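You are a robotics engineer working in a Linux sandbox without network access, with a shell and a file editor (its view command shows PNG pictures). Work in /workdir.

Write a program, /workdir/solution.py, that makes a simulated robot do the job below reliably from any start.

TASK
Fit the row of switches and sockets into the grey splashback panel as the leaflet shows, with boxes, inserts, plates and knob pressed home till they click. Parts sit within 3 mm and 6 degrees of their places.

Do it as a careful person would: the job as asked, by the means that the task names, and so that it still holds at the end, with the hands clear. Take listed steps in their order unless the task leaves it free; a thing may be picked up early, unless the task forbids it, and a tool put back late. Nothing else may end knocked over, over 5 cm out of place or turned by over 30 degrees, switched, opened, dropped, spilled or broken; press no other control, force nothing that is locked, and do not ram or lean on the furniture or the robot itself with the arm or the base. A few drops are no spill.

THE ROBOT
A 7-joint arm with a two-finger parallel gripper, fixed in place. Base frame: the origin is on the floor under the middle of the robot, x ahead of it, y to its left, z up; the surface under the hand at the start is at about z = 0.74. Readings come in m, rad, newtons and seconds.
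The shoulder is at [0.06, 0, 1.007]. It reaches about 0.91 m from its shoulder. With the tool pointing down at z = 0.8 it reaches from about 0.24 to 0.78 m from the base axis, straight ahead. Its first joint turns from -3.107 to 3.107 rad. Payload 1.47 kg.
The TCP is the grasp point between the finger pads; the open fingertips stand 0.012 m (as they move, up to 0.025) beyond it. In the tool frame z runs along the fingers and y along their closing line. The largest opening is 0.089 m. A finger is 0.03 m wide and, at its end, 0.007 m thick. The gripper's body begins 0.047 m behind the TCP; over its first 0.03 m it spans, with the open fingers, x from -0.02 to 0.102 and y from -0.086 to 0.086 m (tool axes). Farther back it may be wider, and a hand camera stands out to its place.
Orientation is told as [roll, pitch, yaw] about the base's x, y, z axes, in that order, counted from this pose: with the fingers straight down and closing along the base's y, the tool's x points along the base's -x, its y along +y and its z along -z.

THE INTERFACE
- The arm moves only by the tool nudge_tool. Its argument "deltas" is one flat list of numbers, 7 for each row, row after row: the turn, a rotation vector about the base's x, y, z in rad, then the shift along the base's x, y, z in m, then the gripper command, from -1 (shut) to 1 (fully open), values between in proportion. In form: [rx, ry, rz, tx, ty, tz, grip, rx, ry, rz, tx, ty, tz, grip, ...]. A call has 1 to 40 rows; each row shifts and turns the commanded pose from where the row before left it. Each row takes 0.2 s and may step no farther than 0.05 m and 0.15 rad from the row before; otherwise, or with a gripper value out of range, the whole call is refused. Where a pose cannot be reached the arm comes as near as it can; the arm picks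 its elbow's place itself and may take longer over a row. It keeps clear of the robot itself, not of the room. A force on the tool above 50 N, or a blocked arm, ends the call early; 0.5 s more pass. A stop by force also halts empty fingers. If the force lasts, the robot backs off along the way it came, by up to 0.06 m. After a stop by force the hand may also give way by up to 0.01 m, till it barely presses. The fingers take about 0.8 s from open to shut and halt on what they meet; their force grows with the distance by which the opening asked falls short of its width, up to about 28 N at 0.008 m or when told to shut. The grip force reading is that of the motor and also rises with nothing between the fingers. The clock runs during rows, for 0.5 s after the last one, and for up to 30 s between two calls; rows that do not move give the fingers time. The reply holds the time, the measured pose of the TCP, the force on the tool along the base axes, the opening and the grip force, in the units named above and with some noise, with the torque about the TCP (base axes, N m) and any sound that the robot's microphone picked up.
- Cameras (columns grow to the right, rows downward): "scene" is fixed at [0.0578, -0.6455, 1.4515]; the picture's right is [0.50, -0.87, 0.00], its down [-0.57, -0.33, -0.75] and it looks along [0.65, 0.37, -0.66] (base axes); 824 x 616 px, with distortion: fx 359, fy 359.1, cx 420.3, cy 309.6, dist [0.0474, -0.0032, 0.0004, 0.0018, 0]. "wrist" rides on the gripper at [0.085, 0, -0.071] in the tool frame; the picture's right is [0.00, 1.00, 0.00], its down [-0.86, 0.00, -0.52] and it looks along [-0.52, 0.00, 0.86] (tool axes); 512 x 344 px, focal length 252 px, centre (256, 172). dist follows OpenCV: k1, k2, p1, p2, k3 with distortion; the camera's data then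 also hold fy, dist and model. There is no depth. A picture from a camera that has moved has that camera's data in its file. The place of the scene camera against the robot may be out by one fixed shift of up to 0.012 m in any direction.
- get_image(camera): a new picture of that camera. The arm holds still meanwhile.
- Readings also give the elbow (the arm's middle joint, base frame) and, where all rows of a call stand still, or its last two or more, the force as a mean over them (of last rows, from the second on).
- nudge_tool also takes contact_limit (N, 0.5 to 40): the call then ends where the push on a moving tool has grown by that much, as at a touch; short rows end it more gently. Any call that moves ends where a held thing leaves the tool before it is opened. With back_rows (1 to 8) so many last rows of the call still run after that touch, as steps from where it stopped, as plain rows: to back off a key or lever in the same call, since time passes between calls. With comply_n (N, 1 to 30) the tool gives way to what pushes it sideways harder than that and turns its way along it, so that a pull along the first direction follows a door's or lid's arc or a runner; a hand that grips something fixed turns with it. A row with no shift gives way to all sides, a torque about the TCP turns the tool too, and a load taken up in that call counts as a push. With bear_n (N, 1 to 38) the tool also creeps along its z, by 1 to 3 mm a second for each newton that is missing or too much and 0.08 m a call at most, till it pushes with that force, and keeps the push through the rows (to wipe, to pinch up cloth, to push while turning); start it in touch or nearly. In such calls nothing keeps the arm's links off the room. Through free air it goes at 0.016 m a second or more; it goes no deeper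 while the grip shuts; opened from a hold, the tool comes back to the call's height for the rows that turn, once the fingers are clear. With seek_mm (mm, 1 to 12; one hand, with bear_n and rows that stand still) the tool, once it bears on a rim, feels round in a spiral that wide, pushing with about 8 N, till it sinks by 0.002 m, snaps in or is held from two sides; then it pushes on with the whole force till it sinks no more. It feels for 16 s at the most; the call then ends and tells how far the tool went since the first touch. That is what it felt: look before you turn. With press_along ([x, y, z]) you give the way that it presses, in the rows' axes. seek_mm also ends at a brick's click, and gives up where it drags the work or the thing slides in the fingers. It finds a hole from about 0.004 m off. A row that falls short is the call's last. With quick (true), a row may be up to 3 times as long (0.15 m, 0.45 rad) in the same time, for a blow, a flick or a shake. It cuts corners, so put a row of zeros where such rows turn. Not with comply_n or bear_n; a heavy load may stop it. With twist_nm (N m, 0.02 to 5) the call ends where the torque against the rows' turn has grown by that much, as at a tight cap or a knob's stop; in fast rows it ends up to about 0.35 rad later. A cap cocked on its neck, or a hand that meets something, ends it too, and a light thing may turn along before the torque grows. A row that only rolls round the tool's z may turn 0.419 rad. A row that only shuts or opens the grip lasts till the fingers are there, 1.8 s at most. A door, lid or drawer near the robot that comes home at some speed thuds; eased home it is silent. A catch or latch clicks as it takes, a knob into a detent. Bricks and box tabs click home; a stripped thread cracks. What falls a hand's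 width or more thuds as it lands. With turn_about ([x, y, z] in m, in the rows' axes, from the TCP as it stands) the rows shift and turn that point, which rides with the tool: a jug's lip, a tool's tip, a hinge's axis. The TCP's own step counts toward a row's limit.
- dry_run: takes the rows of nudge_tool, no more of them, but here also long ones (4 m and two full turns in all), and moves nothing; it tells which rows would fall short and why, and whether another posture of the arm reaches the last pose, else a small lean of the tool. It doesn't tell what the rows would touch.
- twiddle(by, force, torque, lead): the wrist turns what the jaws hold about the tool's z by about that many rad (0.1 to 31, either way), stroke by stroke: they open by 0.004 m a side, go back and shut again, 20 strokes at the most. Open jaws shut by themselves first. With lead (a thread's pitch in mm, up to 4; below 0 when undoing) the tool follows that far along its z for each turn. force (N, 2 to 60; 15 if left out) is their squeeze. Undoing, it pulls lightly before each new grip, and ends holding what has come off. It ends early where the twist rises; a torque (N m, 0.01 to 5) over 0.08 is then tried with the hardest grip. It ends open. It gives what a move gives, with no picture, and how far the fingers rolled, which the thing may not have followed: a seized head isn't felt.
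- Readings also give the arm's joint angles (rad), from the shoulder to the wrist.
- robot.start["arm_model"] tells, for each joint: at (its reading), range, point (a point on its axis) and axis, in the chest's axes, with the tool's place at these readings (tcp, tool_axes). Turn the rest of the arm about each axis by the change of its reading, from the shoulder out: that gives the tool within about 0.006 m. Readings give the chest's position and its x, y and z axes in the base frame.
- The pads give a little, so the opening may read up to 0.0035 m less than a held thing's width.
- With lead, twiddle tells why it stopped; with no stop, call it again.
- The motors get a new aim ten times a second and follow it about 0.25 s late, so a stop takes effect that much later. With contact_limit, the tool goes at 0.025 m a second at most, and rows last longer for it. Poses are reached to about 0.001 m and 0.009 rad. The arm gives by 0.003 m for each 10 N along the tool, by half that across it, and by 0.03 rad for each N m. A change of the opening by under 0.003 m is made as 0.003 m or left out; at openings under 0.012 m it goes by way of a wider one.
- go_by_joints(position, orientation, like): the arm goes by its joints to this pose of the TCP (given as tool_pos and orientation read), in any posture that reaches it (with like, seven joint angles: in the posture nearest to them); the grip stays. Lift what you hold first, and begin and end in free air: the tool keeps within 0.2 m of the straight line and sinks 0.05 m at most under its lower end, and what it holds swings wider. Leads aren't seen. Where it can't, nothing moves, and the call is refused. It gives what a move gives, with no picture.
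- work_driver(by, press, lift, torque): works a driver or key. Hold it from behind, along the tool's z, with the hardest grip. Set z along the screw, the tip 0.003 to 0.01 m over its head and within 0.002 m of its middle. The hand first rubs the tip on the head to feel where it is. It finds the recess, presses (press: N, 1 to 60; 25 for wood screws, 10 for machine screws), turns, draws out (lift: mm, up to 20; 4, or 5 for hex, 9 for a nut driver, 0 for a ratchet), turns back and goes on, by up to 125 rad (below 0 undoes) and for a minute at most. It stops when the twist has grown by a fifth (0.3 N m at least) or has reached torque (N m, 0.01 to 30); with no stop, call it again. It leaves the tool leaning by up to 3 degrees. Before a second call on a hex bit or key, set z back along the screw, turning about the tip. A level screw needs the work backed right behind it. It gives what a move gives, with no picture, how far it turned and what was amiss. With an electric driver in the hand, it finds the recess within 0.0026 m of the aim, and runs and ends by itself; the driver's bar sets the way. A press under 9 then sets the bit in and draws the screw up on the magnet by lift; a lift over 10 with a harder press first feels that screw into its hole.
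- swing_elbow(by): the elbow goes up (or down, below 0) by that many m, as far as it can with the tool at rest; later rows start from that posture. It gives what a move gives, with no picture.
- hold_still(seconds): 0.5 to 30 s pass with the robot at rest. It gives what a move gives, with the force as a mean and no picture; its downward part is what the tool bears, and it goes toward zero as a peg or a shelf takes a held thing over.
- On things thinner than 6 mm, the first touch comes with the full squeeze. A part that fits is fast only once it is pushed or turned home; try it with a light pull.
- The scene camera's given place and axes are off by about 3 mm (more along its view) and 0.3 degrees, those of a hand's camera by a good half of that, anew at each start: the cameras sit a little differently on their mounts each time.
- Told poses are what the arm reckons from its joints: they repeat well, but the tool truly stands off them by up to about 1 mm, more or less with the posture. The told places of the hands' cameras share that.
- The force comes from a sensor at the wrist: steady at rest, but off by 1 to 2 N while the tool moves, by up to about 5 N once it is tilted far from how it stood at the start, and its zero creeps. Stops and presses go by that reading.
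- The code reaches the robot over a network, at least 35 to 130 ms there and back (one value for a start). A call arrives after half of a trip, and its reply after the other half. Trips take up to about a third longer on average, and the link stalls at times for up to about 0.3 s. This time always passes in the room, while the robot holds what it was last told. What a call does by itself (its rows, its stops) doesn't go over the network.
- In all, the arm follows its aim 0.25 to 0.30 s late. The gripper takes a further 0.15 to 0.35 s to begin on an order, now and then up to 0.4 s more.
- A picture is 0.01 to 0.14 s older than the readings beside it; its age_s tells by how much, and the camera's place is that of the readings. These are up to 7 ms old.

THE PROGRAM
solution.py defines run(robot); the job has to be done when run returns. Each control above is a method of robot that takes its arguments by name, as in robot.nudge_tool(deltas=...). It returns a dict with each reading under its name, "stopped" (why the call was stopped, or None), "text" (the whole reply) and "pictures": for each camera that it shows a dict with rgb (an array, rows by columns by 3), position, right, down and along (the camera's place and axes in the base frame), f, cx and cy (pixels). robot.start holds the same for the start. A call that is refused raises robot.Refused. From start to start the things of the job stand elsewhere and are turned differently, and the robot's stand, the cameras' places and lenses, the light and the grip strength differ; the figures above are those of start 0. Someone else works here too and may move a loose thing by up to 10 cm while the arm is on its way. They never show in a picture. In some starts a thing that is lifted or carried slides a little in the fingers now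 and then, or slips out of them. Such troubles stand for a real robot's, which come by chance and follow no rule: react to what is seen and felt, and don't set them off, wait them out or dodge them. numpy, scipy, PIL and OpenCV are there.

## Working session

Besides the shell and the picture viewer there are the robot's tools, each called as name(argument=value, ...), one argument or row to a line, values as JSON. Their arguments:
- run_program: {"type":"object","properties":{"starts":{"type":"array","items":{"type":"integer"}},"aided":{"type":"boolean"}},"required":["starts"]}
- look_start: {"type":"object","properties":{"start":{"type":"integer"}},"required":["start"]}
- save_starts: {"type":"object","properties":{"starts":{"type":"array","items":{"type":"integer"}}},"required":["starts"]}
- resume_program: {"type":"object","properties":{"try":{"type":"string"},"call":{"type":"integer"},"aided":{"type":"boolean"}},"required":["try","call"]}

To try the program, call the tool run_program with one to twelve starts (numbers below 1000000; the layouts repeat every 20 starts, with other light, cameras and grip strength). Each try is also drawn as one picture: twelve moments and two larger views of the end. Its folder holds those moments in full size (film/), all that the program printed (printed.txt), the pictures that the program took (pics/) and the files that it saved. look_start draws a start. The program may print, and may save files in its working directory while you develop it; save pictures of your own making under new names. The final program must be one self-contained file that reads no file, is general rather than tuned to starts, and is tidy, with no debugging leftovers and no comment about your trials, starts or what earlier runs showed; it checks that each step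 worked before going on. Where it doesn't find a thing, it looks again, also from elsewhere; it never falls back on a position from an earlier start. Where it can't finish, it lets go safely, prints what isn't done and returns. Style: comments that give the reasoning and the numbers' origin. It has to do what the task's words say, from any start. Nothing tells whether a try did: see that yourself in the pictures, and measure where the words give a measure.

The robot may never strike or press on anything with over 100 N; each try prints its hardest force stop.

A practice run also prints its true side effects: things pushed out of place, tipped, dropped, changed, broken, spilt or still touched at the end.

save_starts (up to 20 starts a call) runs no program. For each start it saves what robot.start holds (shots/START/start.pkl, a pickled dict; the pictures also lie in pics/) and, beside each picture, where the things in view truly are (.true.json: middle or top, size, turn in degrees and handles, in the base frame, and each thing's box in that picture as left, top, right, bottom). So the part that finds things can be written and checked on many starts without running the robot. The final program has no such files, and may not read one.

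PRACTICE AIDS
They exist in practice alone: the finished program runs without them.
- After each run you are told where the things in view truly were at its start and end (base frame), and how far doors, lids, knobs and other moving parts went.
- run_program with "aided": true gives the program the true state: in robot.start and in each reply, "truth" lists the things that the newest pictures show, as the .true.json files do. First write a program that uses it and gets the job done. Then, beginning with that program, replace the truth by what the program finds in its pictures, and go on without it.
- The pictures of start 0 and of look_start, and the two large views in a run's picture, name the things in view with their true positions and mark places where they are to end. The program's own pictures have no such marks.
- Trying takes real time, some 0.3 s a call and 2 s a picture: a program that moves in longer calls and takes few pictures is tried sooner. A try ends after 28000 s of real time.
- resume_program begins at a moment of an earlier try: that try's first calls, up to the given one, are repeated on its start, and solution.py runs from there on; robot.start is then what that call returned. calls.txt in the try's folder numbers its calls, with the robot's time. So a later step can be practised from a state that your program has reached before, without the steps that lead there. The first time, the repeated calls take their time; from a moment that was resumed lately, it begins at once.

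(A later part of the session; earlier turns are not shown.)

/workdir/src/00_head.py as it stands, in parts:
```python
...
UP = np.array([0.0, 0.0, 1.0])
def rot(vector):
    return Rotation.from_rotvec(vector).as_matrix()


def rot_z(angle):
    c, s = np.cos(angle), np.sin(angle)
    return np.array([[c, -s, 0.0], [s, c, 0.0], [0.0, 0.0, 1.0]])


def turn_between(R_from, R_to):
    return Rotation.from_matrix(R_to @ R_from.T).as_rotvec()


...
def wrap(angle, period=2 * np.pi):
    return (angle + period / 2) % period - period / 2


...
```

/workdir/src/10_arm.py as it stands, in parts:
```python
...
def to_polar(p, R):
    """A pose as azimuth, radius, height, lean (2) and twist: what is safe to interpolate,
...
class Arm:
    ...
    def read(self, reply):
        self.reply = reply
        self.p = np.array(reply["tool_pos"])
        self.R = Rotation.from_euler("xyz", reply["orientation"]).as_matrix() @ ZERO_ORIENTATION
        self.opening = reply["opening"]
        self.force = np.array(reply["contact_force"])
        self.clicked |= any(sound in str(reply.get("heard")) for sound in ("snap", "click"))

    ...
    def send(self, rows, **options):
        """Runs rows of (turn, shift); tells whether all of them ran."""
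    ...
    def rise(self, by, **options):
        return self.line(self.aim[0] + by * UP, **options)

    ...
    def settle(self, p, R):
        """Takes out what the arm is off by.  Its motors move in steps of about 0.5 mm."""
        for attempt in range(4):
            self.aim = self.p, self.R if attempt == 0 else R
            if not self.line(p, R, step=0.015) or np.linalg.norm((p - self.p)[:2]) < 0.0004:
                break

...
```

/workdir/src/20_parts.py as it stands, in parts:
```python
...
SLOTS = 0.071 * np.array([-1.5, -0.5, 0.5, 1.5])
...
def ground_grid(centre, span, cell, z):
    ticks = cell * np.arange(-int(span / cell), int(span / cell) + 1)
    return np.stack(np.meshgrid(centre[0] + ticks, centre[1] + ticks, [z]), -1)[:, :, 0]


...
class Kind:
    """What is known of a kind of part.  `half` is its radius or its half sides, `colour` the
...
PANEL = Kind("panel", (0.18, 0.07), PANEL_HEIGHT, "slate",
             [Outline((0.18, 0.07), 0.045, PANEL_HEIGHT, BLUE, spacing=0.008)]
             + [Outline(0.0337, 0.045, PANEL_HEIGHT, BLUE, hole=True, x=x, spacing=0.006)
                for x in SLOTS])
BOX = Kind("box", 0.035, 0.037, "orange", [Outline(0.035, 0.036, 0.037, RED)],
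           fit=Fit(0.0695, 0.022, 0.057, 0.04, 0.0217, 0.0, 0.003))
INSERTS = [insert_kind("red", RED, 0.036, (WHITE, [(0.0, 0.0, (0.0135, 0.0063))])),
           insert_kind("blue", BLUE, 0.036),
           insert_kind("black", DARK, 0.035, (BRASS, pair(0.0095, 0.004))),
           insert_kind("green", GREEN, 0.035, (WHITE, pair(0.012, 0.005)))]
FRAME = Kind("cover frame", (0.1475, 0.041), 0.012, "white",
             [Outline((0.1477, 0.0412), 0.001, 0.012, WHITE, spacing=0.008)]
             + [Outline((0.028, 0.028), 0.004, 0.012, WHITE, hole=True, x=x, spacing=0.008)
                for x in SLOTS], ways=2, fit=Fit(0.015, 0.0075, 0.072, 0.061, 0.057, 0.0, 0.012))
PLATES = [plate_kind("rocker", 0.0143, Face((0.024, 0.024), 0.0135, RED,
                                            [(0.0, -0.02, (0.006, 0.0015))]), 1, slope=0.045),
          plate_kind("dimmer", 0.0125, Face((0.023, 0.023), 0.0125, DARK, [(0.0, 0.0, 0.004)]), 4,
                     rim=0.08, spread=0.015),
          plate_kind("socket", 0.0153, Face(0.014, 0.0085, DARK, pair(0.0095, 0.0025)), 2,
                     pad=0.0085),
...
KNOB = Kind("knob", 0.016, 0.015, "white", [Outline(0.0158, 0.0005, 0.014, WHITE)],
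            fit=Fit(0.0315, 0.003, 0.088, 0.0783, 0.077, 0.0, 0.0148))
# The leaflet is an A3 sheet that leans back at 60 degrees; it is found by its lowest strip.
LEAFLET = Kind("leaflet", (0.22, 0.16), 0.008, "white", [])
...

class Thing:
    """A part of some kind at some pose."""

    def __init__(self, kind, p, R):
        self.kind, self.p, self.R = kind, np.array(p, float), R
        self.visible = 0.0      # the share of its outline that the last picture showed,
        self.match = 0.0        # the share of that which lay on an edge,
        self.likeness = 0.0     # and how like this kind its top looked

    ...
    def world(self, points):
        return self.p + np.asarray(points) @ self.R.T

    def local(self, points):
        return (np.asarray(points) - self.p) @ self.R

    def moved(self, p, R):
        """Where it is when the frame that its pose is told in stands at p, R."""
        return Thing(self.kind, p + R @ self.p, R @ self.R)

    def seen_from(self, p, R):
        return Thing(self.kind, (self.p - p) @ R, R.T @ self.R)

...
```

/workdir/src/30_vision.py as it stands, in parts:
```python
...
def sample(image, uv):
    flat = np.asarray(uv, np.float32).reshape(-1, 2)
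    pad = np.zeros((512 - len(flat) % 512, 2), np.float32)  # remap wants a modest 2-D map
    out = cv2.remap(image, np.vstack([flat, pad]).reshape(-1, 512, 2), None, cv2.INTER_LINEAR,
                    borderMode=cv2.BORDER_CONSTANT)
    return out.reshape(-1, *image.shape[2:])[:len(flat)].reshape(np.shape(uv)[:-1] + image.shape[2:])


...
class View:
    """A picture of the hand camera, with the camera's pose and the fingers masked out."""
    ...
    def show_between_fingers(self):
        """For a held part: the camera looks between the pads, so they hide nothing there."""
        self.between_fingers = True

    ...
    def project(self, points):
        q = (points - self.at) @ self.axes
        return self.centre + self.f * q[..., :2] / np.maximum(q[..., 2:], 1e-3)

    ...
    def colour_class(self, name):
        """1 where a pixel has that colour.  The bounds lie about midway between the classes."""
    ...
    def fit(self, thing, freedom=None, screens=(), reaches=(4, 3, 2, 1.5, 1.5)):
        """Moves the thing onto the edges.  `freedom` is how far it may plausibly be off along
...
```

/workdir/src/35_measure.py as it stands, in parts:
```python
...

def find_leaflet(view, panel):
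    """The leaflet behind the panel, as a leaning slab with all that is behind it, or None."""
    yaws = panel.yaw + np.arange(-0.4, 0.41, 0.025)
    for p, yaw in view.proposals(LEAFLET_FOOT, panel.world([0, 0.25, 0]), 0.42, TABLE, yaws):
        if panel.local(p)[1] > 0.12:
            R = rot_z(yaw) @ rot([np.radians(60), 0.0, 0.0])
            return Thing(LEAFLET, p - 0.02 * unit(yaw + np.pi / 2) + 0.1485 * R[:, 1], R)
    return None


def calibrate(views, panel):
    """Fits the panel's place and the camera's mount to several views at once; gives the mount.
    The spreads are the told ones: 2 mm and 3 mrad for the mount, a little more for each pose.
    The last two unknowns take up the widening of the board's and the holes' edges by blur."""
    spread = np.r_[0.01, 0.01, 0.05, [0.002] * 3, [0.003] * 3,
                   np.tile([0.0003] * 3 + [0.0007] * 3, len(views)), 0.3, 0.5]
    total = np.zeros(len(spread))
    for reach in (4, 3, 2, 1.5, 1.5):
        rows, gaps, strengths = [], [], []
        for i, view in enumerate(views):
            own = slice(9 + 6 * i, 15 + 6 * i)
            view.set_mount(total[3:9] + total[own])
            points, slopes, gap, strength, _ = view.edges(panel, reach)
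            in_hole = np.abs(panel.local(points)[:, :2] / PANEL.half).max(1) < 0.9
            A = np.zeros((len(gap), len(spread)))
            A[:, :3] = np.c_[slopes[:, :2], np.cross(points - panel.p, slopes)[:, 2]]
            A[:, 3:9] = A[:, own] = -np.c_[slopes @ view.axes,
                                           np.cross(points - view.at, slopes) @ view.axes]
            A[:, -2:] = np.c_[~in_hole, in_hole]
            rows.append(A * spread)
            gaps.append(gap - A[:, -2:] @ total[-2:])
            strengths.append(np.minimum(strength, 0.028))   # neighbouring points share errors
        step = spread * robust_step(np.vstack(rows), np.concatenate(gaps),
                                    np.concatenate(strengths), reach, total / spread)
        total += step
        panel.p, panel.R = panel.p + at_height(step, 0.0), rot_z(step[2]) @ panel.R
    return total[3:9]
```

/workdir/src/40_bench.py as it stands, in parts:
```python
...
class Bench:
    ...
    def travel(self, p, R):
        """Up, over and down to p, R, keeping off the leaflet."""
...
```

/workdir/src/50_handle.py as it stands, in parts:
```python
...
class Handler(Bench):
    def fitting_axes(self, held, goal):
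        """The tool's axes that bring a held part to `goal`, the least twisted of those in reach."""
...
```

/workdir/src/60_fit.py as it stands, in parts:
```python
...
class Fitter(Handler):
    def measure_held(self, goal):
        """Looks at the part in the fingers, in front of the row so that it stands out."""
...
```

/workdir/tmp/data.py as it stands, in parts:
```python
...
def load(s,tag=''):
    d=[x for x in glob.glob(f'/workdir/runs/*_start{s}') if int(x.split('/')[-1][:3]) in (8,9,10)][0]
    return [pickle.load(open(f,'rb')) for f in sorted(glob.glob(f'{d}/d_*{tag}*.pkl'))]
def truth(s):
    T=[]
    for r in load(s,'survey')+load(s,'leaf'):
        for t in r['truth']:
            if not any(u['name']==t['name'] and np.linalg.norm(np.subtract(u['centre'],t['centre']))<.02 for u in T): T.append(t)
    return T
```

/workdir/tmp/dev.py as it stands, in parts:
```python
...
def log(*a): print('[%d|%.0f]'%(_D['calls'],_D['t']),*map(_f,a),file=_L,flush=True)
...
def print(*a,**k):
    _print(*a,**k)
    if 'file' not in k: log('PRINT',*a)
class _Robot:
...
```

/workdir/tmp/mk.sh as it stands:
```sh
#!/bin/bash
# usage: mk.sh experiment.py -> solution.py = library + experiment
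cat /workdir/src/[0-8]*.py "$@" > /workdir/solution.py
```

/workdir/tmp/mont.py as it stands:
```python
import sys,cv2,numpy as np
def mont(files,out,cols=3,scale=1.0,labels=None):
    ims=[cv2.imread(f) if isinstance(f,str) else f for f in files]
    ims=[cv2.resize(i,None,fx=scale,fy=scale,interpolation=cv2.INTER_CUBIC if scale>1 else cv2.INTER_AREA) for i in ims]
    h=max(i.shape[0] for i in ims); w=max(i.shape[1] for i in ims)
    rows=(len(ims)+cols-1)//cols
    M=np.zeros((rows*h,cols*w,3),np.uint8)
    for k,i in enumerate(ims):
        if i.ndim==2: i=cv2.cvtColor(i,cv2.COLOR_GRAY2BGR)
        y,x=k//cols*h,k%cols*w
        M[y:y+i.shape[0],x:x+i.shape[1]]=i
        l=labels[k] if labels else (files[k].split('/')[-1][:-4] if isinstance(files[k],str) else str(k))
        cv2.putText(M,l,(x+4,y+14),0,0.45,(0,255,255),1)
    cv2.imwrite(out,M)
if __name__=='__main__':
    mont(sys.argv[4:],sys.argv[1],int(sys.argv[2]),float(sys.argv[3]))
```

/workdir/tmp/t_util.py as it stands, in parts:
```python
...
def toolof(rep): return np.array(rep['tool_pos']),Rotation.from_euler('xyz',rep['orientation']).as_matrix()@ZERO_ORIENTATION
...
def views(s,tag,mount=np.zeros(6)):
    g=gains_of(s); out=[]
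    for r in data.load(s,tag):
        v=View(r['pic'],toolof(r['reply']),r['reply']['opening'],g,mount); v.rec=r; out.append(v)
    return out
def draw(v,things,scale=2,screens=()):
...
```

View /workdir/runs/017_start116/film.png

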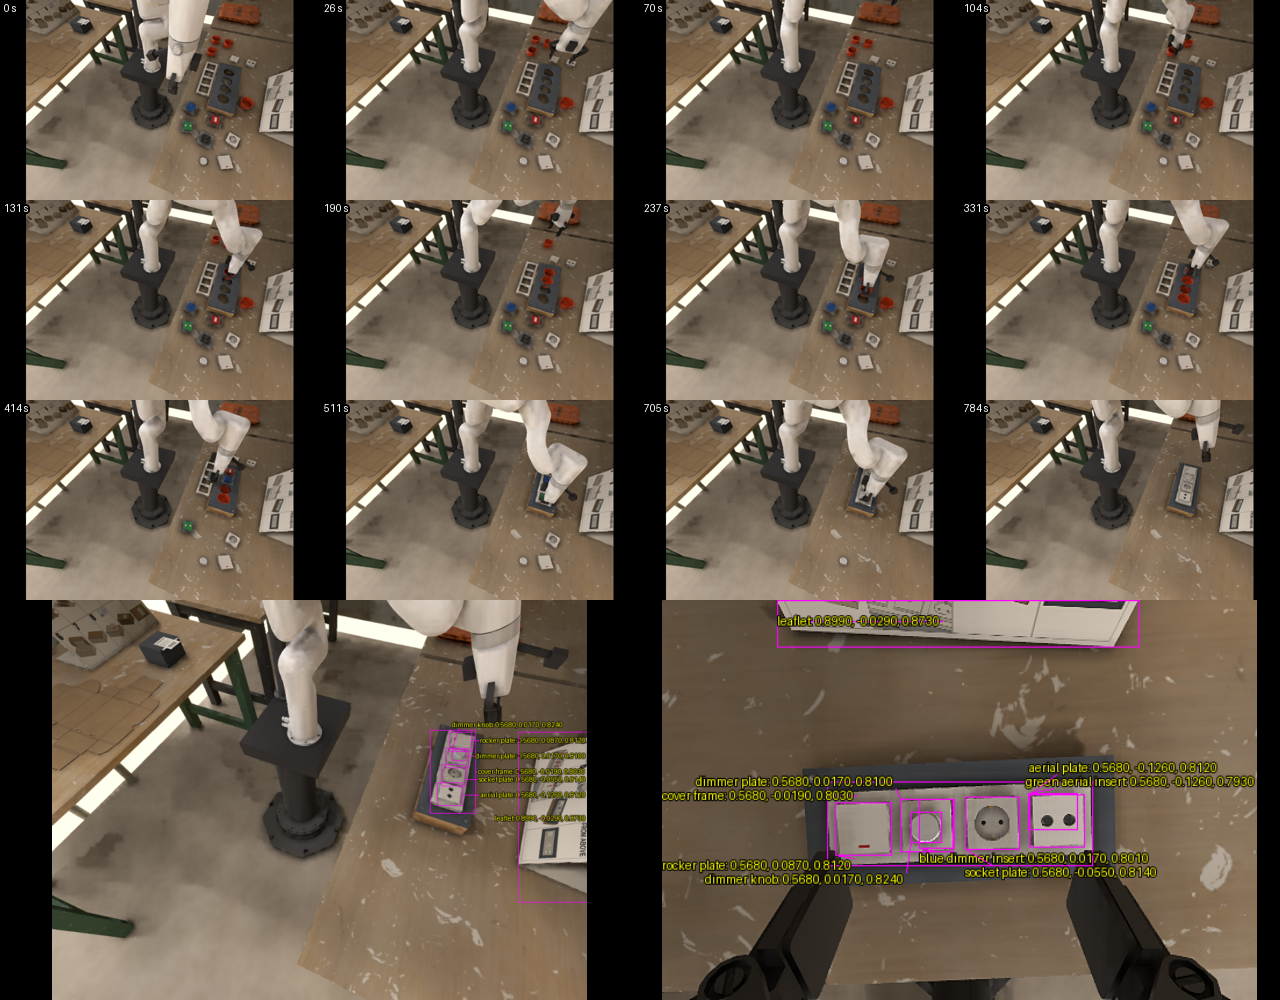

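```bash
cd /workdir && cat tmp/data.py; cat tmp/t11.py; cd tmp; python3 - <<'E'
from t_util import *
import collections
for s in (100,107):
    R=data.load(s,'')
    print(s,len(R),collections.Counter(r.get('tag') for r in R))
    for r in data.load(s,'survey'):
        p,Rr=toolof(r['reply']); print(np.round(to_polar(p,Rr),2),[t['name'] for t in r['truth'] if t['name'] in('leaflet',) or 'panel' in t['name']])
E
python3 - <<'E'
import sys; sys.path.insert(0,'/workdir/tmp')
from t_util import *
for s in range(100,120):
    T={t['name']:t for r in data.load(s,'survey') for t in r['truth']}
    L=T['leaflet']; P=[t for n,t in T.items() if 'panel' in n or 'splash' in n]
    print(s,L['centre'],L['yaw'],L['size'],L['tilt'],L['foot_top_z'],P and (P[0]['centre'],P[0]['yaw']))
print(T.keys())
E
```

```text
import glob,pickle,numpy as np
def starts(): return list(range(100,120))
def load(s,tag=''):
    d=[x for x in glob.glob(f'/workdir/runs/*_start{s}') if int(x.split('/')[-1][:3]) in (8,9,10)][0]
    return [pickle.load(open(f,'rb')) for f in sorted(glob.glob(f'{d}/d_*{tag}*.pkl'))]
def truth(s):
    T=[]
    for r in load(s,'survey')+load(s,'leaf'):
        for t in r['truth']:
            if not any(u['name']==t['name'] and np.linalg.norm(np.subtract(u['centre'],t['centre']))<.02 for u in T): T.append(t)
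    return T
exec(open('/workdir/tmp/t_util.py').read())
import pickle,time
cal=pickle.load(open('tmp/cal.pkl','rb'))
TP={};FP={};MISS=[]; t0=time.time(); nv=0
for s in data.starts():
    m,pp,pR=cal[s]; P=Thing(PANEL,pp,pR); T=data.truth(s); L=[t for t in T if t['name']=='leaflet'][0]
    ly=wrap(np.radians(L['yaw'])-P.yaw,np.pi)+P.yaw; LF=Thing(Kind('l',(0.23,0.4),0.0,'',[]),at_height(L['centre'],TABLE)+(0.4-0.105)*unit(ly+np.pi/2),rot_z(ly))
    got=set()
    for iv,v in enumerate(views(s,'survey',m)):
        nv+=1
        for ks in ([BOX],PLATES,[KNOB],[FRAME],*[[k] for k in INSERTS]):
            for t in v.find(ks,v.at,0.4,TABLE,[P]):
                if LF.distance(t.p)<0: continue
                hit=[i for i,u in enumerate(T) if kind_of(u['name']) is t.kind and np.linalg.norm((u['centre']-t.p)[:2])<0.008]
                if hit:
                    u=T[hit[0]]; ye=0 if t.kind.round else abs(wrap(t.yaw-np.radians(u['yaw']),2*np.pi/t.kind.ways))
                    if ye>0.1: print('yaw wrong',s,iv,u['name'],ye,t.match,t.likeness,t.visible)
                    TP.setdefault(t.kind.name,[]).append((t.match,t.likeness,t.visible,np.linalg.norm((u['centre']-t.p)[:2])*1e3)); got.add(hit[0])
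                else:
                    near=min(T,key=lambda u:np.linalg.norm((u['centre']-t.p)[:2]))
                    FP.setdefault(t.kind.name,[]).append((round(t.match,2),round(float(t.likeness),2),s,iv,near['name'],round(float(np.linalg.norm((near['centre']-t.p)[:2])),3)))
    MISS+=[(s,u['name'],P.local(u['centre'])) for i,u in enumerate(T) if i not in got and u['name']!='leaflet']
print('s/view',(time.time()-t0)/nv)
for k in TP: a=np.array(TP[k]); print(k,len(a),'match',np.percentile(a[:,0],[0,10,50]),'like',np.percentile(a[:,1],[0,10,50]),'err',np.percentile(a[:,3],[50,90,100]))
for k in FP: print('FP',k,len(FP[k]),sorted(FP[k],key=lambda x:-x[0]*x[1])[:8])
for m in MISS: print('miss',m)
100 19 Counter({'cal': 6, 'survey': 5, 'leaf': 1, 'hover_rocker_plate': 1, 'hover_dimmer_plate': 1, 'hover_cover_frame': 1, 'hover_flush_box': 1, 'hover_red_light_switch_insert': 1, 'hover_black_socket_insert': 1, 'hover_green_aerial_insert': 1})
[-0.75  0.52  1.04 -0.   -0.5  -0.  ] []
[-0.35  0.52  1.04 -0.   -0.5  -0.  ] ['leaflet']
[ 0.05  0.52  1.04 -0.   -0.49 -0.  ] ['leaflet']
[ 0.45  0.52  1.04 -0.   -0.5   0.  ] []
[ 0.85  0.52  1.04 -0.   -0.5   0.  ] []
107 19 Counter({'cal': 6, 'survey': 5, 'hover_flush_box': 3, 'leaf': 1, 'hover_green_aerial_insert': 1, 'hover_dimmer_knob': 1, 'hover_socket_plate': 1, 'hover_dimmer_plate': 1})
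[-0.17  0.52  1.04 -0.   -0.5   0.  ] []
[ 0.23  0.52  1.04 -0.   -0.5   0.  ] []
[ 0.63  0.52  1.04  0.   -0.5   0.  ] ['leaflet']
[ 1.03  0.52  1.04 -0.   -0.5  -0.  ] ['leaflet']
[ 1.43  0.52  1.04 -0.   -0.5  -0.  ] []
100 [0.842, -0.033, 0.873] -98.0 [0.42, 0.193, 0.265] 0 [0.74, 1.005] []
101 [0.636, 0.58, 0.873] -47.0 [0.42, 0.193, 0.265] 0 [0.74, 1.005] []
102 [0.69, 0.492, 0.873] -42.0 [0.42, 0.193, 0.265] 0 [0.74, 1.005] []
103 [0.619, 0.603, 0.873] -49.0 [0.42, 0.193, 0.265] 0 [0.74, 1.005] []
104 [0.545, 0.644, 0.873] -47.0 [0.42, 0.193, 0.265] 0 [0.74, 1.005] []
105 [0.61, 0.592, 0.873] -48.0 [0.42, 0.193, 0.265] 0 [0.74, 1.005] []
106 [0.698, 0.577, 0.873] -41.0 [0.42, 0.193, 0.265] 0 [0.74, 1.005] []
107 [0.659, 0.666, 0.873] -46.0 [0.42, 0.193, 0.265] 0 [0.74, 1.005] []
108 [0.641, 0.509, 0.873] -48.0 [0.42, 0.193, 0.265] 0 [0.74, 1.005] []
109 [0.55, 0.639, 0.873] -47.0 [0.42, 0.193, 0.265] 0 [0.74, 1.005] []
110 [0.745, 0.425, 0.873] -50.0 [0.42, 0.193, 0.265] 0 [0.74, 1.005] []
111 [0.847, 0.007, 0.873] -83.0 [0.42, 0.193, 0.265] 0 [0.74, 1.005] []
112 [0.552, 0.646, 0.873] -47.0 [0.42, 0.193, 0.265] 0 [0.74, 1.005] []
113 [0.815, -0.093, 0.873] -93.0 [0.42, 0.193, 0.265] 0 [0.74, 1.005] []
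114 [0.607, 0.585, 0.873] -36.0 [0.42, 0.193, 0.265] 0 [0.74, 1.005] []
115 [0.913, -0.151, 0.873] -95.0 [0.42, 0.193, 0.265] 0 [0.74, 1.005] []
116 [0.899, -0.029, 0.873] -95.0 [0.42, 0.193, 0.265] 0 [0.74, 1.005] []
117 [0.831, 0.033, 0.873] -85.0 [0.42, 0.193, 0.265] 0 [0.74, 1.005] []
118 [0.889, -0.075, 0.873] -92.0 [0.42, 0.193, 0.265] 0 [0.74, 1.005] []
119 [0.503, 0.685, 0.873] -45.0 [0.42, 0.193, 0.265] 0 [0.74, 1.005] []
dict_keys(['cover frame', 'flush box', 'red light switch insert', 'blue dimmer insert', 'black socket insert', 'green aerial insert', 'rocker plate', 'dimmer plate', 'socket plate', 'aerial plate', 'dimmer knob', 'leaflet'])
```

```bash
cd /workdir/tmp && cat > q2.py <<'E'
from t_util import *
import pickle
cal=pickle.load(open('cal.pkl','rb'))
ims=[]
for s in range(100,120,2):
    m,pp,pR=cal[s]; P=Thing(PANEL,pp,pR)
    v=views(s,'leaf',m)[0]
    g=ground_grid((0,0.25),0.45,0.003,0.0)[100:200]
    uv=v.project(P.world(g))
    a=sample(v.picture['rgb'][:,:,::-1].copy(),uv)[::-1]; b=sample(v.colour_class('white'),uv)[::-1]
    ims.append(np.hstack([a,np.repeat((b*255).astype(np.uint8)[...,None],3,2)]))
    print(s,np.round(to_polar(*v.tool),2))
mont(ims,'a.png',2,1.2)
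E
cat mont.py; python3 q2.py
```

```text
import sys,cv2,numpy as np
def mont(files,out,cols=3,scale=1.0,labels=None):
    ims=[cv2.imread(f) if isinstance(f,str) else f for f in files]
    ims=[cv2.resize(i,None,fx=scale,fy=scale,interpolation=cv2.INTER_CUBIC if scale>1 else cv2.INTER_AREA) for i in ims]
    h=max(i.shape[0] for i in ims); w=max(i.shape[1] for i in ims)
    rows=(len(ims)+cols-1)//cols
    M=np.zeros((rows*h,cols*w,3),np.uint8)
    for k,i in enumerate(ims):
        if i.ndim==2: i=cv2.cvtColor(i,cv2.COLOR_GRAY2BGR)
        y,x=k//cols*h,k%cols*w
        M[y:y+i.shape[0],x:x+i.shape[1]]=i
        l=labels[k] if labels else (files[k].split('/')[-1][:-4] if isinstance(files[k],str) else str(k))
        cv2.putText(M,l,(x+4,y+14),0,0.45,(0,255,255),1)
    cv2.imwrite(out,M)
if __name__=='__main__':
    mont(sys.argv[4:],sys.argv[1],int(sys.argv[2]),float(sys.argv[3]))
100 [-0.01  0.59  1.05 -0.16 -1.24 -0.13]
102 [ 0.61  0.61  1.05  0.28 -1.22  0.24]
104 [ 0.98  0.62  1.05 -0.28 -1.22 -0.23]
106 [ 0.7   0.67  1.05  0.19 -1.23  0.16]
108 [ 0.71  0.58  1.05  0.03 -1.25  0.02]
110 [ 0.51  0.61  1.05  0.23 -1.23  0.19]
112 [ 0.97  0.62  1.05 -0.26 -1.22 -0.22]
114 [ 0.78  0.61  1.05  0.21 -1.23  0.16]
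116 [-0.02  0.64  1.05 -0.08 -1.25 -0.07]
118 [-0.11  0.64  1.05  0.09 -1.24  0.07]
```

View /workdir/tmp/a.png

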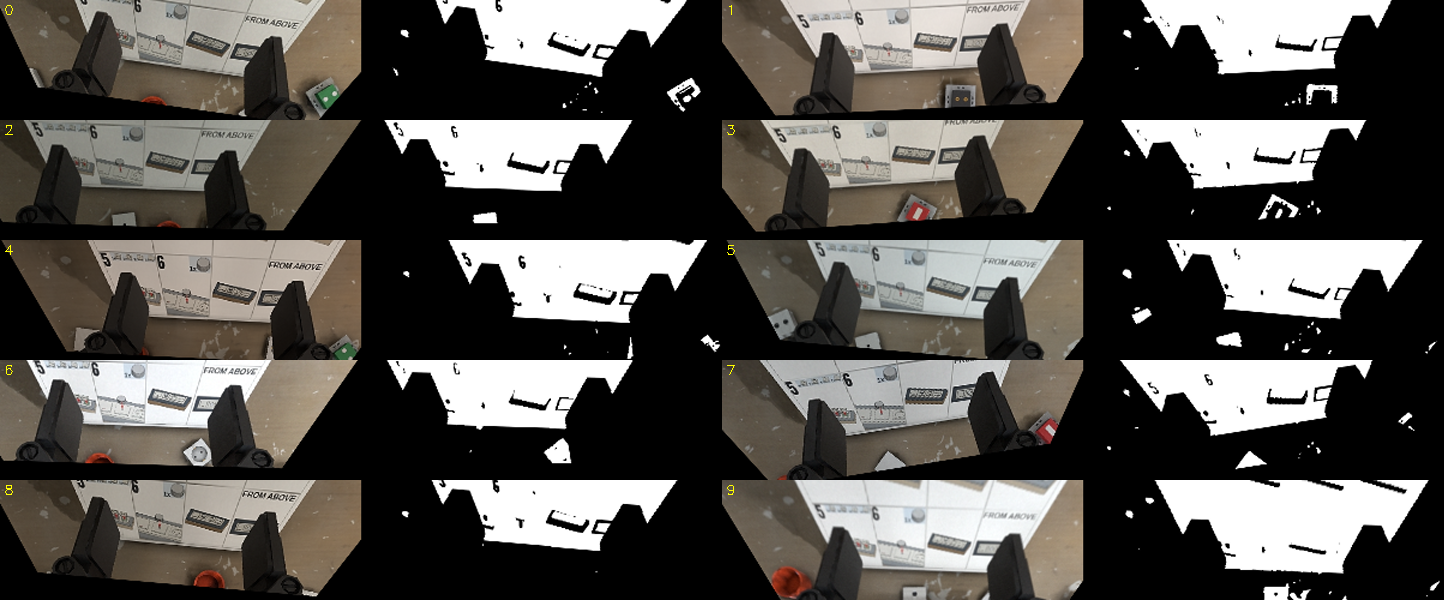

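```bash
cd /workdir && python3 - <<'E'
import re
s=open('src/35_measure.py').read()
a=s.index('def find_leaflet'); b=s.index('def calibrate')
s=s[:a]+'''def find_leaflet(view, panel):
    """The leaflet behind the panel, or None.  It is where the picture is white just inside the
    sheet's foot and sides, and not just outside them."""
    white = cv2.GaussianBlur(view.colour_class("white"), (0, 0), 2)
    edge = np.array([(x, 0.0, 0.0) for x in np.linspace(-0.19, 0.19, 20)]
                    + [(x, y, 0.0) for x in (-0.21, 0.21) for y in np.linspace(0.02, 0.12, 5)])
    inward = np.where(edge[:, 1:2] == 0, [0.0, 0.008, 0.0], edge * [-0.06, 0.0, 0.0])
    feet = panel.world([(x, y, 0.0) for x in np.arange(-0.25, 0.25, 0.01)
                        for y in np.arange(0.11, 0.34, 0.004)])
    best, best_score = None, 0.4
    for yaw in panel.yaw + np.arange(-0.3, 0.31, 0.025):
        R = rot_z(yaw) @ rot([LEAFLET_SLOPE, 0.0, 0.0])
        inside, outside = (sample(white, view.project(feet[:, None] + (edge + way * inward) @ R.T))
                           for way in (1, -1))
        score = (inside * (1 - outside)).mean(1)
        if score.max() > best_score:
            best, best_score = Thing(LEAFLET, feet[score.argmax()] + 0.15 * R[:, 1], R), score.max()
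    return best


'''+s[b:]
open('src/35_measure.py','w').write(s)
s=open('src/20_parts.py').read()
a=s.index('# The leaflet is an A3'); b=s.index('class Thing')
s=s[:a]+'''# The leaflet is an A3 sheet on a stand.  All that lies behind it counts as part of it.
LEAFLET = Kind("leaflet", (0.22, 0.16), 0.005, "white", [])
LEAFLET_SLOPE = np.radians(60)


'''+s[b:]
open('src/20_parts.py','w').write(s)
E
cd tmp && cat > q3.py <<'E'
from t_util import *
import pickle,time
cal=pickle.load(open('cal.pkl','rb'))
for s in range(100,120):
    m,pp,pR=cal[s]; P=Thing(PANEL,pp,pR)
    L=[t for t in data.truth(s) if t['name']=='leaflet'][0]
    out=[]
    for v in views(s,'leaf',m)+views(s,'survey',m)[2:3]:
        t0=time.time(); l=find_leaflet(v,P)
        out.append(None if l is None else (np.round(P.R.T@(l.p-L['centre'])*1e3),round(np.degrees(wrap(l.yaw-np.radians(L['yaw']),np.pi)),1)))
    print(s,np.round(P.local(L['centre'])*1e3),out,'%.2f'%(time.time()-t0))
E
python3 q3.py
```

```text
100 [ 13. 324. 133.] [(array([-61., -12.,  -3.]), np.float64(-0.7)), (array([ -1., -20.,  -3.]), np.float64(-0.7))] 0.23
101 [-80. 291. 133.] [(array([-66., -19.,  -3.]), np.float64(-0.9)), (array([ -6., -19.,  -3.]), np.float64(-0.9))] 0.27
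102 [ 20. 319. 133.] [(array([-64., -26.,  -3.]), np.float64(-0.1)), (array([ -4., -22.,  -3.]), np.float64(-0.1))] 0.25
103 [-61. 296. 133.] [(array([-64., -15.,  -3.]), np.float64(-0.4)), (array([ -4., -19.,  -3.]), np.float64(-0.4))] 0.26
104 [-89. 323. 133.] [(array([-67., -18.,  -3.]), np.float64(-0.9)), (array([  1., -22.,  -3.]), np.float64(0.5))] 0.26
105 [ -7. 333. 133.] [(array([ 61., -28.,  -3.]), np.float64(0.1)), (array([  1., -24.,  -3.]), np.float64(0.1))] 0.24
106 [-35. 333. 133.] [(array([-59., -25.,  -3.]), np.float64(-1.2)), (array([ -9., -21.,  -3.]), np.float64(-1.2))] 0.23
107 [-74. 319. 133.] [(array([-64., -22.,  -3.]), np.float64(-0.5)), (array([ -2., -22.,  -3.]), np.float64(-1.9))] 0.21
108 [ 76. 296. 133.] [(array([ 68., -27.,  -3.]), np.float64(0.5)), (array([ -2., -23.,  -3.]), np.float64(0.5))] 0.24
109 [-31. 323. 133.] [(array([-75., -18.,  -3.]), np.float64(-0.6)), (array([  3., -22.,  -3.]), np.float64(0.8))] 0.23
110 [ 56. 309. 133.] [(array([-71., -16.,  -3.]), np.float64(0.7)), (array([ -9., -20.,  -3.]), np.float64(-0.8))] 0.23
111 [-26. 330. 133.] [(array([-61., -29.,  -3.]), np.float64(-1.2)), (array([  7., -21.,  -3.]), np.float64(0.2))] 0.24
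112 [-86. 329. 133.] [(array([-70., -20.,  -3.]), np.float64(-0.9)), (array([ -2., -20.,  -3.]), np.float64(0.6))] 0.23
113 [-77. 297. 133.] [(array([-67., -16.,  -3.]), np.float64(-1.3)), (array([ -9., -20.,  -3.]), np.float64(0.2))] 0.23
114 [ -5. 325. 133.] [(array([-56., -29.,  -3.]), np.float64(-0.6)), (array([  4., -21.,  -3.]), np.float64(-0.6))] 0.25
115 [ 81. 295. 133.] [(array([-76., -18.,  -3.]), np.float64(0.7)), (array([-16., -22.,  -3.]), np.float64(0.7))] 0.26
116 [  9. 331. 133.] [(array([-71., -15.,  -3.]), np.float64(-0.7)), (array([  9., -23.,  -3.]), np.float64(-0.7))] 0.24
117 [ 46. 313. 133.] [(array([-63., -32.,  -3.]), np.float64(0.4)), (array([  7., -20.,  -3.]), np.float64(0.4))] 0.25
118 [ 55. 272. 133.] [(array([-71., -23.,  -3.]), np.float64(-0.8)), (array([ -3., -23.,  -3.]), np.float64(0.6))] 0.23
119 [-49. 322. 133.] [(array([-71., -25.,  -3.]), np.float64(-0.0)), (array([  9., -21.,  -3.]), np.float64(-0.0))] 0.23
```

```bash
cd /workdir/tmp && cat > q4.py <<'E'
from t_util import *
import pickle,time
KINDS={k.name:k for k in [BOX,FRAME,KNOB,*INSERTS,*PLATES]}
ims=[]
for f in sorted(glob.glob('/workdir/runs/017*/d_*measure_held.pkl')):
    r=pickle.load(open(f,'rb')); tool=toolof(r['reply'])
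    v=View(r['pic'],tool,r['reply']['opening'],r['gains'],r['mount']); v.show_between_fingers()
    held=Thing(KINDS[r['held'][0]],*r['held'][1:])
    out=[]
    for fr in ([0.0015,0.0003,0.0003,0.005,0.005,0.005],[0.002,0.0004,0.0015,0.01,0.04,0.01]):
        freedom=np.r_[np.abs(held.R.T)@fr[:3],np.abs(held.R.T)@fr[3:]]
        t=v.fit(held.moved(*tool),freedom,reaches=(5,4,2.5,1.5,1.5)); h=t.seen_from(*tool)
        out.append('%.2f %s %s'%(t.match,(h.p-held.p)*1e3,turn_between(held.R,h.R)*1e3))
        if len(out)==1: ims.append(draw(v,[t],4)[400:1376,560:1488])
    print(f[-22:-17],held.kind.name[:8],*out,sep=' | ')
mont([ims[i] for i in (0,2,5,10,11,12,13,14)],'a.png',4,0.45)
E
python3 q4.py
```

```text
d_022 | box | 0.76 [0.29 0.25 0.51] [-0.57  8.58 -0.01] | 0.74 [-0.28  0.21  0.89] [-3.67  4.1   0.01]
d_024 | box | 0.74 [-0.46  0.27  0.08] [0.54 6.89 0.02] | 0.74 [-0.39  0.28  0.04] [0.22 7.92 0.02]
d_026 | box | 0.83 [ 0.49  0.02 -0.02] [-1.86  5.77  0.02] | 0.83 [ 0.74  0.01 -0.18] [-0.74  8.02  0.02]
d_027 | box | 0.22 [ 0.51  0.22 -0.  ] [-0.64 -1.65 -0.  ] | 0.46 [-2.59  0.01  1.38] [  4.64 -91.44   0.38]
d_029 | box | 0.74 [-0.11  0.35  0.08] [2.03 3.81 0.01] | 0.74 [ 0.21  0.32 -0.14] [0.21 7.94 0.  ]
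d_031 | red inse | 0.82 [-1.03  0.26  0.32] [1.44 5.06 1.48] | 0.84 [-1.12  0.27  0.46] [1.89 5.11 1.83]
d_033 | blue ins | 0.91 [-0.54  0.04  0.67] [-0.35  3.28  0.66] | 0.89 [-0.8   0.14  0.96] [-2.6   0.87 -0.13]
d_035 | black in | 0.91 [-0.53  0.32  0.24] [2.47 8.24 3.15] | 0.92 [-0.46  0.27  0.18] [4.26 9.64 4.84]
d_037 | green in | 0.93 [-0.76  0.39  0.15] [ 3.19 11.3  -0.76] | 0.93 [-0.43  0.39  0.02] [ 4.61 17.6   0.  ]
d_039 | cover fr | 0.86 [-0.    0.26 -0.03] [-0.87 -5.82  0.75] | 0.86 [-0.02  0.26 -0.02] [-0.95 -6.73  0.71]
d_042 | rocker p | 0.73 [1.04 0.09 0.37] [ 4.03  3.47 -4.88] | 0.87 [-0.15  0.01  1.72] [ 10.34 -20.37  -1.24]
d_044 | dimmer p | 0.90 [-0.09  0.17  0.16] [-3.79 -0.2  -1.19] | 0.90 [-0.25  0.15  0.33] [-7.74 -2.26 -3.35]
d_046 | socket p | 1.00 [-1.24  0.39  0.57] [-0.43  2.93  3.22] | 1.00 [-1.4   0.36  0.73] [-1.21  1.83  3.51]
d_048 | aerial p | 0.98 [0.09 0.1  0.38] [ 1.91 -4.64 -0.77] | 1.00 [-0.23  0.1   0.69] [ 1.93 -9.24 -1.53]
d_050 | knob | 0.50 [-0.57  0.41 -0.15] [ 0.44 -5.15  0.01] | 0.62 [-1.26  0.41  0.42] [ -2.02 -44.46   0.05]
```

View /workdir/tmp/a.png

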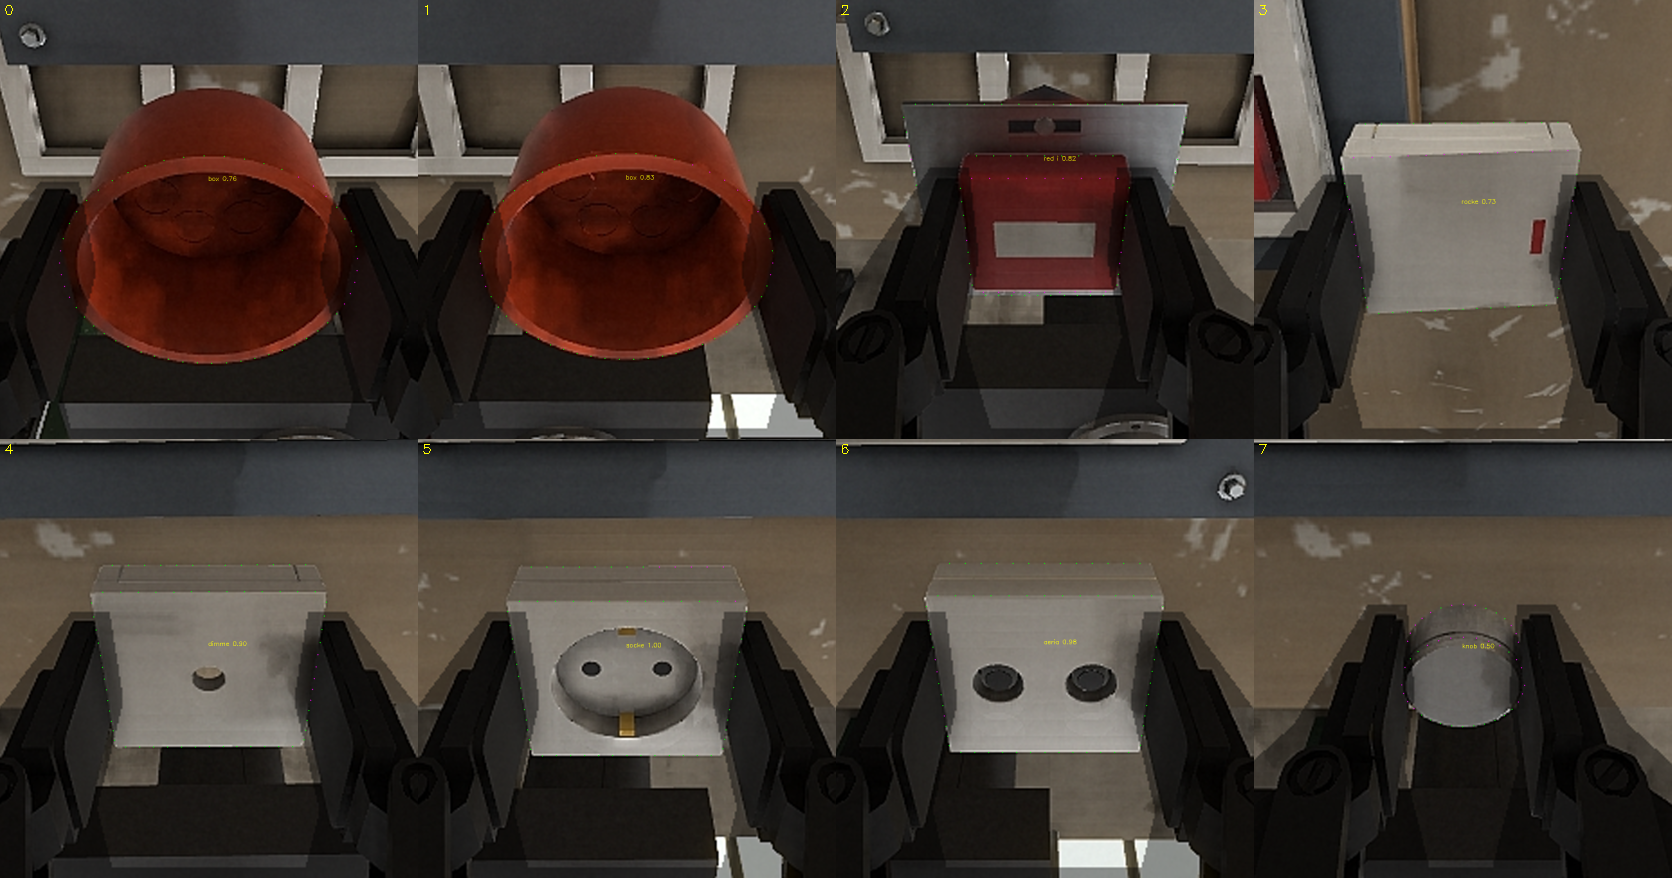

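```bash
cd /workdir && cat > tmp/exlib.py <<'E'

def _resume(robot,run,pkl,grip=-1.0):
    import glob
    r=pickle.load(open(glob.glob(f'/workdir/runs/{run}*/d_{pkl:03d}_*.pkl')[0],'rb'))
    K={k.name:k for k in [BOX,FRAME,KNOB,*INSERTS,*PLATES]}
    j=Fitter(_Robot(robot)); j.mount,j.gains=r['mount'],r['gains']; j.panel=Thing(PANEL,*r['panel'])
    j.held=r['held'] and Thing(K[r['held'][0]],*r['held'][1:]); j.fitted=[Thing(K[n],p,j.panel.R) for n,p in r['fitted']]
    j.arm.grip=grip; return j
def _goal(j,kind,x): return Thing(kind,j.panel.world([x,0,kind.fit.seat]),j.panel.R)
E
cat > tmp/e1.py <<'E'
def run(robot):
    j=_resume(robot,'017',22); a=j.arm; g=_goal(j,BOX,SLOTS[0]); fit=BOX.fit
    j.measure_held(g)
    for off in [(0,0),(1,0),(-1,0),(0,1),(0,-1),(1.6,0),(-1.6,0),(0,1.6),(0,-1.6),(2.5,0),(0,2.5),(0,-2.5),(-2,2)]:
        R=j.fitting_axes(j.held,g); seated=g.world([off[0]/1e3,off[1]/1e3,0])-R@j.held.p
        j.travel(seated+(fit.rim+0.003-fit.seat)*UP,R); a.settle(*a.aim)
        a.send([np.zeros(6)]*3); F0=a.force; T0=np.array(a.reply['wrist_torque'])
        ok=a.rise(-0.009,step=0.001,contact_limit=2.0)
        Fs=a.force; Ts=np.array(a.reply['wrist_torque'])
        a.send([np.zeros(6)]*3); F=a.force; T=np.array(a.reply['wrist_torque'])
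        t=j.held.moved(a.p,a.R); P=j.panel.R.T
        log(off,ok,'foot',(g.local(t.p)+[0,0,fit.seat])*1e3,'dF',P@(Fs-F0),'dT',P@(Ts-T0)*100,'rest dF',P@(F-F0),'dT',P@(T-T0)*100)
        a.rise(0.015); j.measure_held(g)
E
tmp/mk.sh tmp/dev.py tmp/exlib.py tmp/e1.py
```

```text
(no output)
```

resume_program(
  try="017_start116",
  call=56,
  aided=true,
)

```text
start 116: the program ran to its end; ended at 278 s after 132 calls; force stops 0; side effects: row box1 is still touched; picture: runs/018_start116/film.png
truly, at the start (base frame, m): cover frame middle [0.454, 0.04, 0.746], turned -90.0 degrees; flush box middle [0.425, 0.292, 0.758], turned 142.0 degrees; flush box middle [0.426, 0.444, 0.758], turned 173.0 degrees; flush box middle [0.7, -0.085, 0.758], turned -21.0 degrees; flush box middle [0.523, 0.43, 0.758], turned 12.0 degrees; red light switch insert middle [0.556, -0.262, 0.758], turned 91.0 degrees; blue dimmer insert middle [0.414, -0.235, 0.766], turned 75.0 degrees; black socket insert middle [0.531, -0.385, 0.758], turned -94.0 degrees; green aerial insert middle [0.429, -0.351, 0.758], turned 14.0 degrees; rocker plate middle [0.642, -0.447, 0.748], turned 28.0 degrees; dimmer plate middle [0.593, 0.287, 0.746], turned 170.0 degrees; socket plate middle [0.661, -0.327, 0.748], turned -14.0 degrees; aerial plate middle [0.705, 0.28, 0.748], turned 169.0 degrees; dimmer knob middle [0.548, -0.482, 0.747], turned 139.0 degrees
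truly, at the end (base frame, m): cover frame middle [0.454, 0.04, 0.746], turned -90.0 degrees; flush box middle [0.477, 0.087, 0.859], turned 104.0 degrees; flush box middle [0.426, 0.444, 0.758], turned 173.0 degrees; flush box middle [0.7, -0.085, 0.758], turned -21.0 degrees; red light switch insert middle [0.556, -0.262, 0.758], turned 91.0 degrees; blue dimmer insert middle [0.414, -0.235, 0.766], turned 75.0 degrees; black socket insert middle [0.531, -0.385, 0.758], turned -94.0 degrees; green aerial insert middle [0.429, -0.351, 0.758], turned 14.0 degrees; rocker plate middle [0.642, -0.447, 0.748], turned 28.0 degrees; dimmer plate middle [0.593, 0.287, 0.746], turned 170.0 degrees; socket plate middle [0.661, -0.327, 0.748], turned -14.0 degrees; aerial plate middle [0.705, 0.28, 0.748], turned 169.0 degrees; dimmer knob middle [0.548, -0.482, 0.747], turned 139.0 degrees; leaflet middle [0.899, -0.029, 0.873], turned -95.0 degrees
```

```bash
cd /workdir && cat $(ls -d runs/* | tail -1)/log.txt | cut -c1-230
```

```text
[2|111]   held #1 True shift [-0.6  0.2 -0.1] turn [-3.4  3.9  0. ] true-est [-0.1  0.8 -0.2] yaw 0.0 tilt 0 open 67.5
[10|122] (0, 0) True foot [-0.3 -0.1 51.1] dF [ 0.1 -0.2 -0.1] dT [4. 1. 1.] rest dF [-0.1  0.  -0.1] dT [-0. -1.  1.]
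[13|125]   held #2 True shift [ 0.6  0.2 -0.1] turn [ 3.   3.9 -0. ] true-est [-0.7  0.6 -0.4] yaw 0.0 tilt 1 open 67.5
[21|136] (1, 0) False foot [ 0.8 -0.2 54.1] dF [-2.6 -0.1 -0.6] dT [-2.  3. -1.] rest dF [-3.3 -0.5 -0.7] dT [ 3.  2. -2.]
[24|138]   held #3 True shift [-0.8  0.1  0.2] turn [-2.3 -6.1  0. ] true-est [-0.   0.8 -0.5] yaw 0.0 tilt 1 open 67.5
[30|148] (-1, 0) True foot [-0.6 -0.3 51.4] dF [0.  0.1 0. ] dT [-1.  1.  0.] rest dF [0.  0.1 0.3] dT [0. 1. 0.]
[33|151]   held #4 True shift [-0.5  0.3  0.6] turn [-0.3  0.3  0. ] true-est [-0.4  0.7 -0.4] yaw 0.0 tilt 0 open 67.5
[41|161] (0, 1) False foot [-0.2  1.4 55.6] dF [-0.  -0.4  0.1] dT [ 2. -2.  0.] rest dF [-0.1 -0.1 -0.4] dT [-2. -3.  0.]
[44|164]   held #5 True shift [ 0.6 -0.2 -0.4] turn [-1.9  0.3  0. ] true-est [-0.4  0.1 -0.4] yaw 0.0 tilt 0 open 67.5
[49|172] (0, -1) True foot [-0.7 -1.2 50.6] dF [0.3 0.1 0. ] dT [0. 5. 0.] rest dF [ 0.4  0.2 -0.1] dT [-1.  6.  0.]
[52|175]   held #6 True shift [ 0.6 -0.2  0.1] turn [11.4  8.4 -0.1] true-est [-0.3 -0.   0. ] yaw 0.0 tilt 1 open 67.5
[60|186] (1.6, 0) True foot [ 0.8 -0.3 50.7] dF [-0.5  0.   0.6] dT [ 1. -3.  0.] rest dF [-2.5 -0.5 -0.4] dT [-2. 10. -3.]
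[63|189]   held #7 True shift [ 0.3 -0.1 -0.2] turn [-0.8  7.6  0. ] true-est [-0.9  0.   0.1] yaw 0.0 tilt 0 open 67.5
[71|200] (-1.6, 0) False foot [-1.1  0.6 51. ] dF [1.  0.3 0.1] dT [-0. -2.  0.] rest dF [0.5 0.4 0.2] dT [-6.  0.  2.]
[74|204]   held #8 True shift [ 0.5  0.  -0.5] turn [-1.3  2.   0. ] true-est [-0.8  0.2 -0.6] yaw 0.0 tilt 1 open 67.5
[82|214] (0, 1.6) False foot [ 0.4  1.6 54.8] dF [ 0.1  0.1 -0.2] dT [-3.  0.  1.] rest dF [0.  0.1 0.2] dT [-5. -1.  1.]
[85|217]   held #9 True shift [-0.6  0.   0.5] turn [-3.9 -3.3  0.1] true-est [-0.4  0.3  0.5] yaw 0.0 tilt 0 open 67.5
[93|228] (0, -1.6) False foot [ 0.8 -1.4 54.4] dF [0.  1.1 0.3] dT [ 7. -0.  0.] rest dF [-0.8  2.7  1.2] dT [ 3. -1. -3.]
[96|231]   held #10 True shift [ 0.6 -0.1  0. ] turn [ 4.6  4.4 -0.1] true-est [-0.2 -0.   0.3] yaw 0.0 tilt 0 open 67.5
[101|239] (2.5, 0) False foot [ 1.7  0.5 55.4] dF [-1.2 -0.5  1.1] dT [-0. -2. -2.] rest dF [-1.9 -0.6  2.7] dT [-4.  1. -4.]
[104|242]   held #11 True shift [-0.5  0.2  0.2] turn [ -2.4 -19.7   0.2] true-est [-0.7  0.5  0.4] yaw 0.0 tilt 0 open 67.5
[109|250] (0, 2.5) False foot [-0.2  2.2 55.6] dF [0.  0.1 0.4] dT [-7. -1. -1.] rest dF [0.2 0.2 0.3] dT [-7.  3. -1.]
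[112|253]   held #12 True shift [-0.2  0.   0. ] turn [2.8 4.6 0.7] true-est [-0.3  0.4  0.3] yaw 0.0 tilt 1 open 67.5
[120|264] (0, -2.5) False foot [-0.3 -1.5 54.6] dF [-0.1  1.   0.6] dT [0. 0. 0.] rest dF [-0.7  2.7  1. ] dT [ 3. -0. -2.]
[123|267]   held #13 True shift [ 0.4  0.1 -0.2] turn [-2.9  5.2  0. ] true-est [-0.5 -0.3 -0.1] yaw 0.0 tilt 1 open 67.5
[129|275] (-2, 2) False foot [-2.5  2.4 55.8] dF [ 0.1 -0.3  0.3] dT [ 3. -2.  1.] rest dF [ 0.1 -0.6  0.3] dT [ 7. -2.  0.]
[132|278]   held #14 True shift [ 0.1 -0.3  0.1] turn [ 4.2  7.  -0.1] true-est [-0.7 -0.1 -0. ] yaw 0.0 tilt 1 open 67.5
```

```bash
cd /workdir && cat > tmp/e1.py <<'E'
def run(robot):
    j=_resume(robot,'017',26); a=j.arm; g=_goal(j,BOX,SLOTS[2]); fit=BOX.fit
    j.measure_held(g)
    for off in [(0,0),(1,0),(-1,0),(0,1),(0,-1),(0,2),(0,-2),(0,3),(0,-3)]:
        R=j.fitting_axes(j.held,g); seated=g.world([off[0]/1e3,off[1]/1e3,0])-R@j.held.p
        j.travel(seated+(fit.rim+0.002-fit.seat)*UP,R); a.settle(*a.aim)
        F0=a.force; T0=np.array(a.reply['wrist_torque'])
        ok=a.rise(-0.009,step=0.001,contact_limit=3.0)
        Fs=a.force; Ts=np.array(a.reply['wrist_torque'])
        t=j.held.moved(a.p,a.R); P=j.panel.R.T
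        log(off,ok,'foot',(g.local(t.p)+[0,0,fit.seat])*1e3,'dF',P@(Fs-F0),'dT',P@(Ts-T0)*100)
        a.rise(0.015); j.measure_held(g)
E
tmp/mk.sh tmp/dev.py tmp/exlib.py tmp/e1.py
```

```text
(no output)
```

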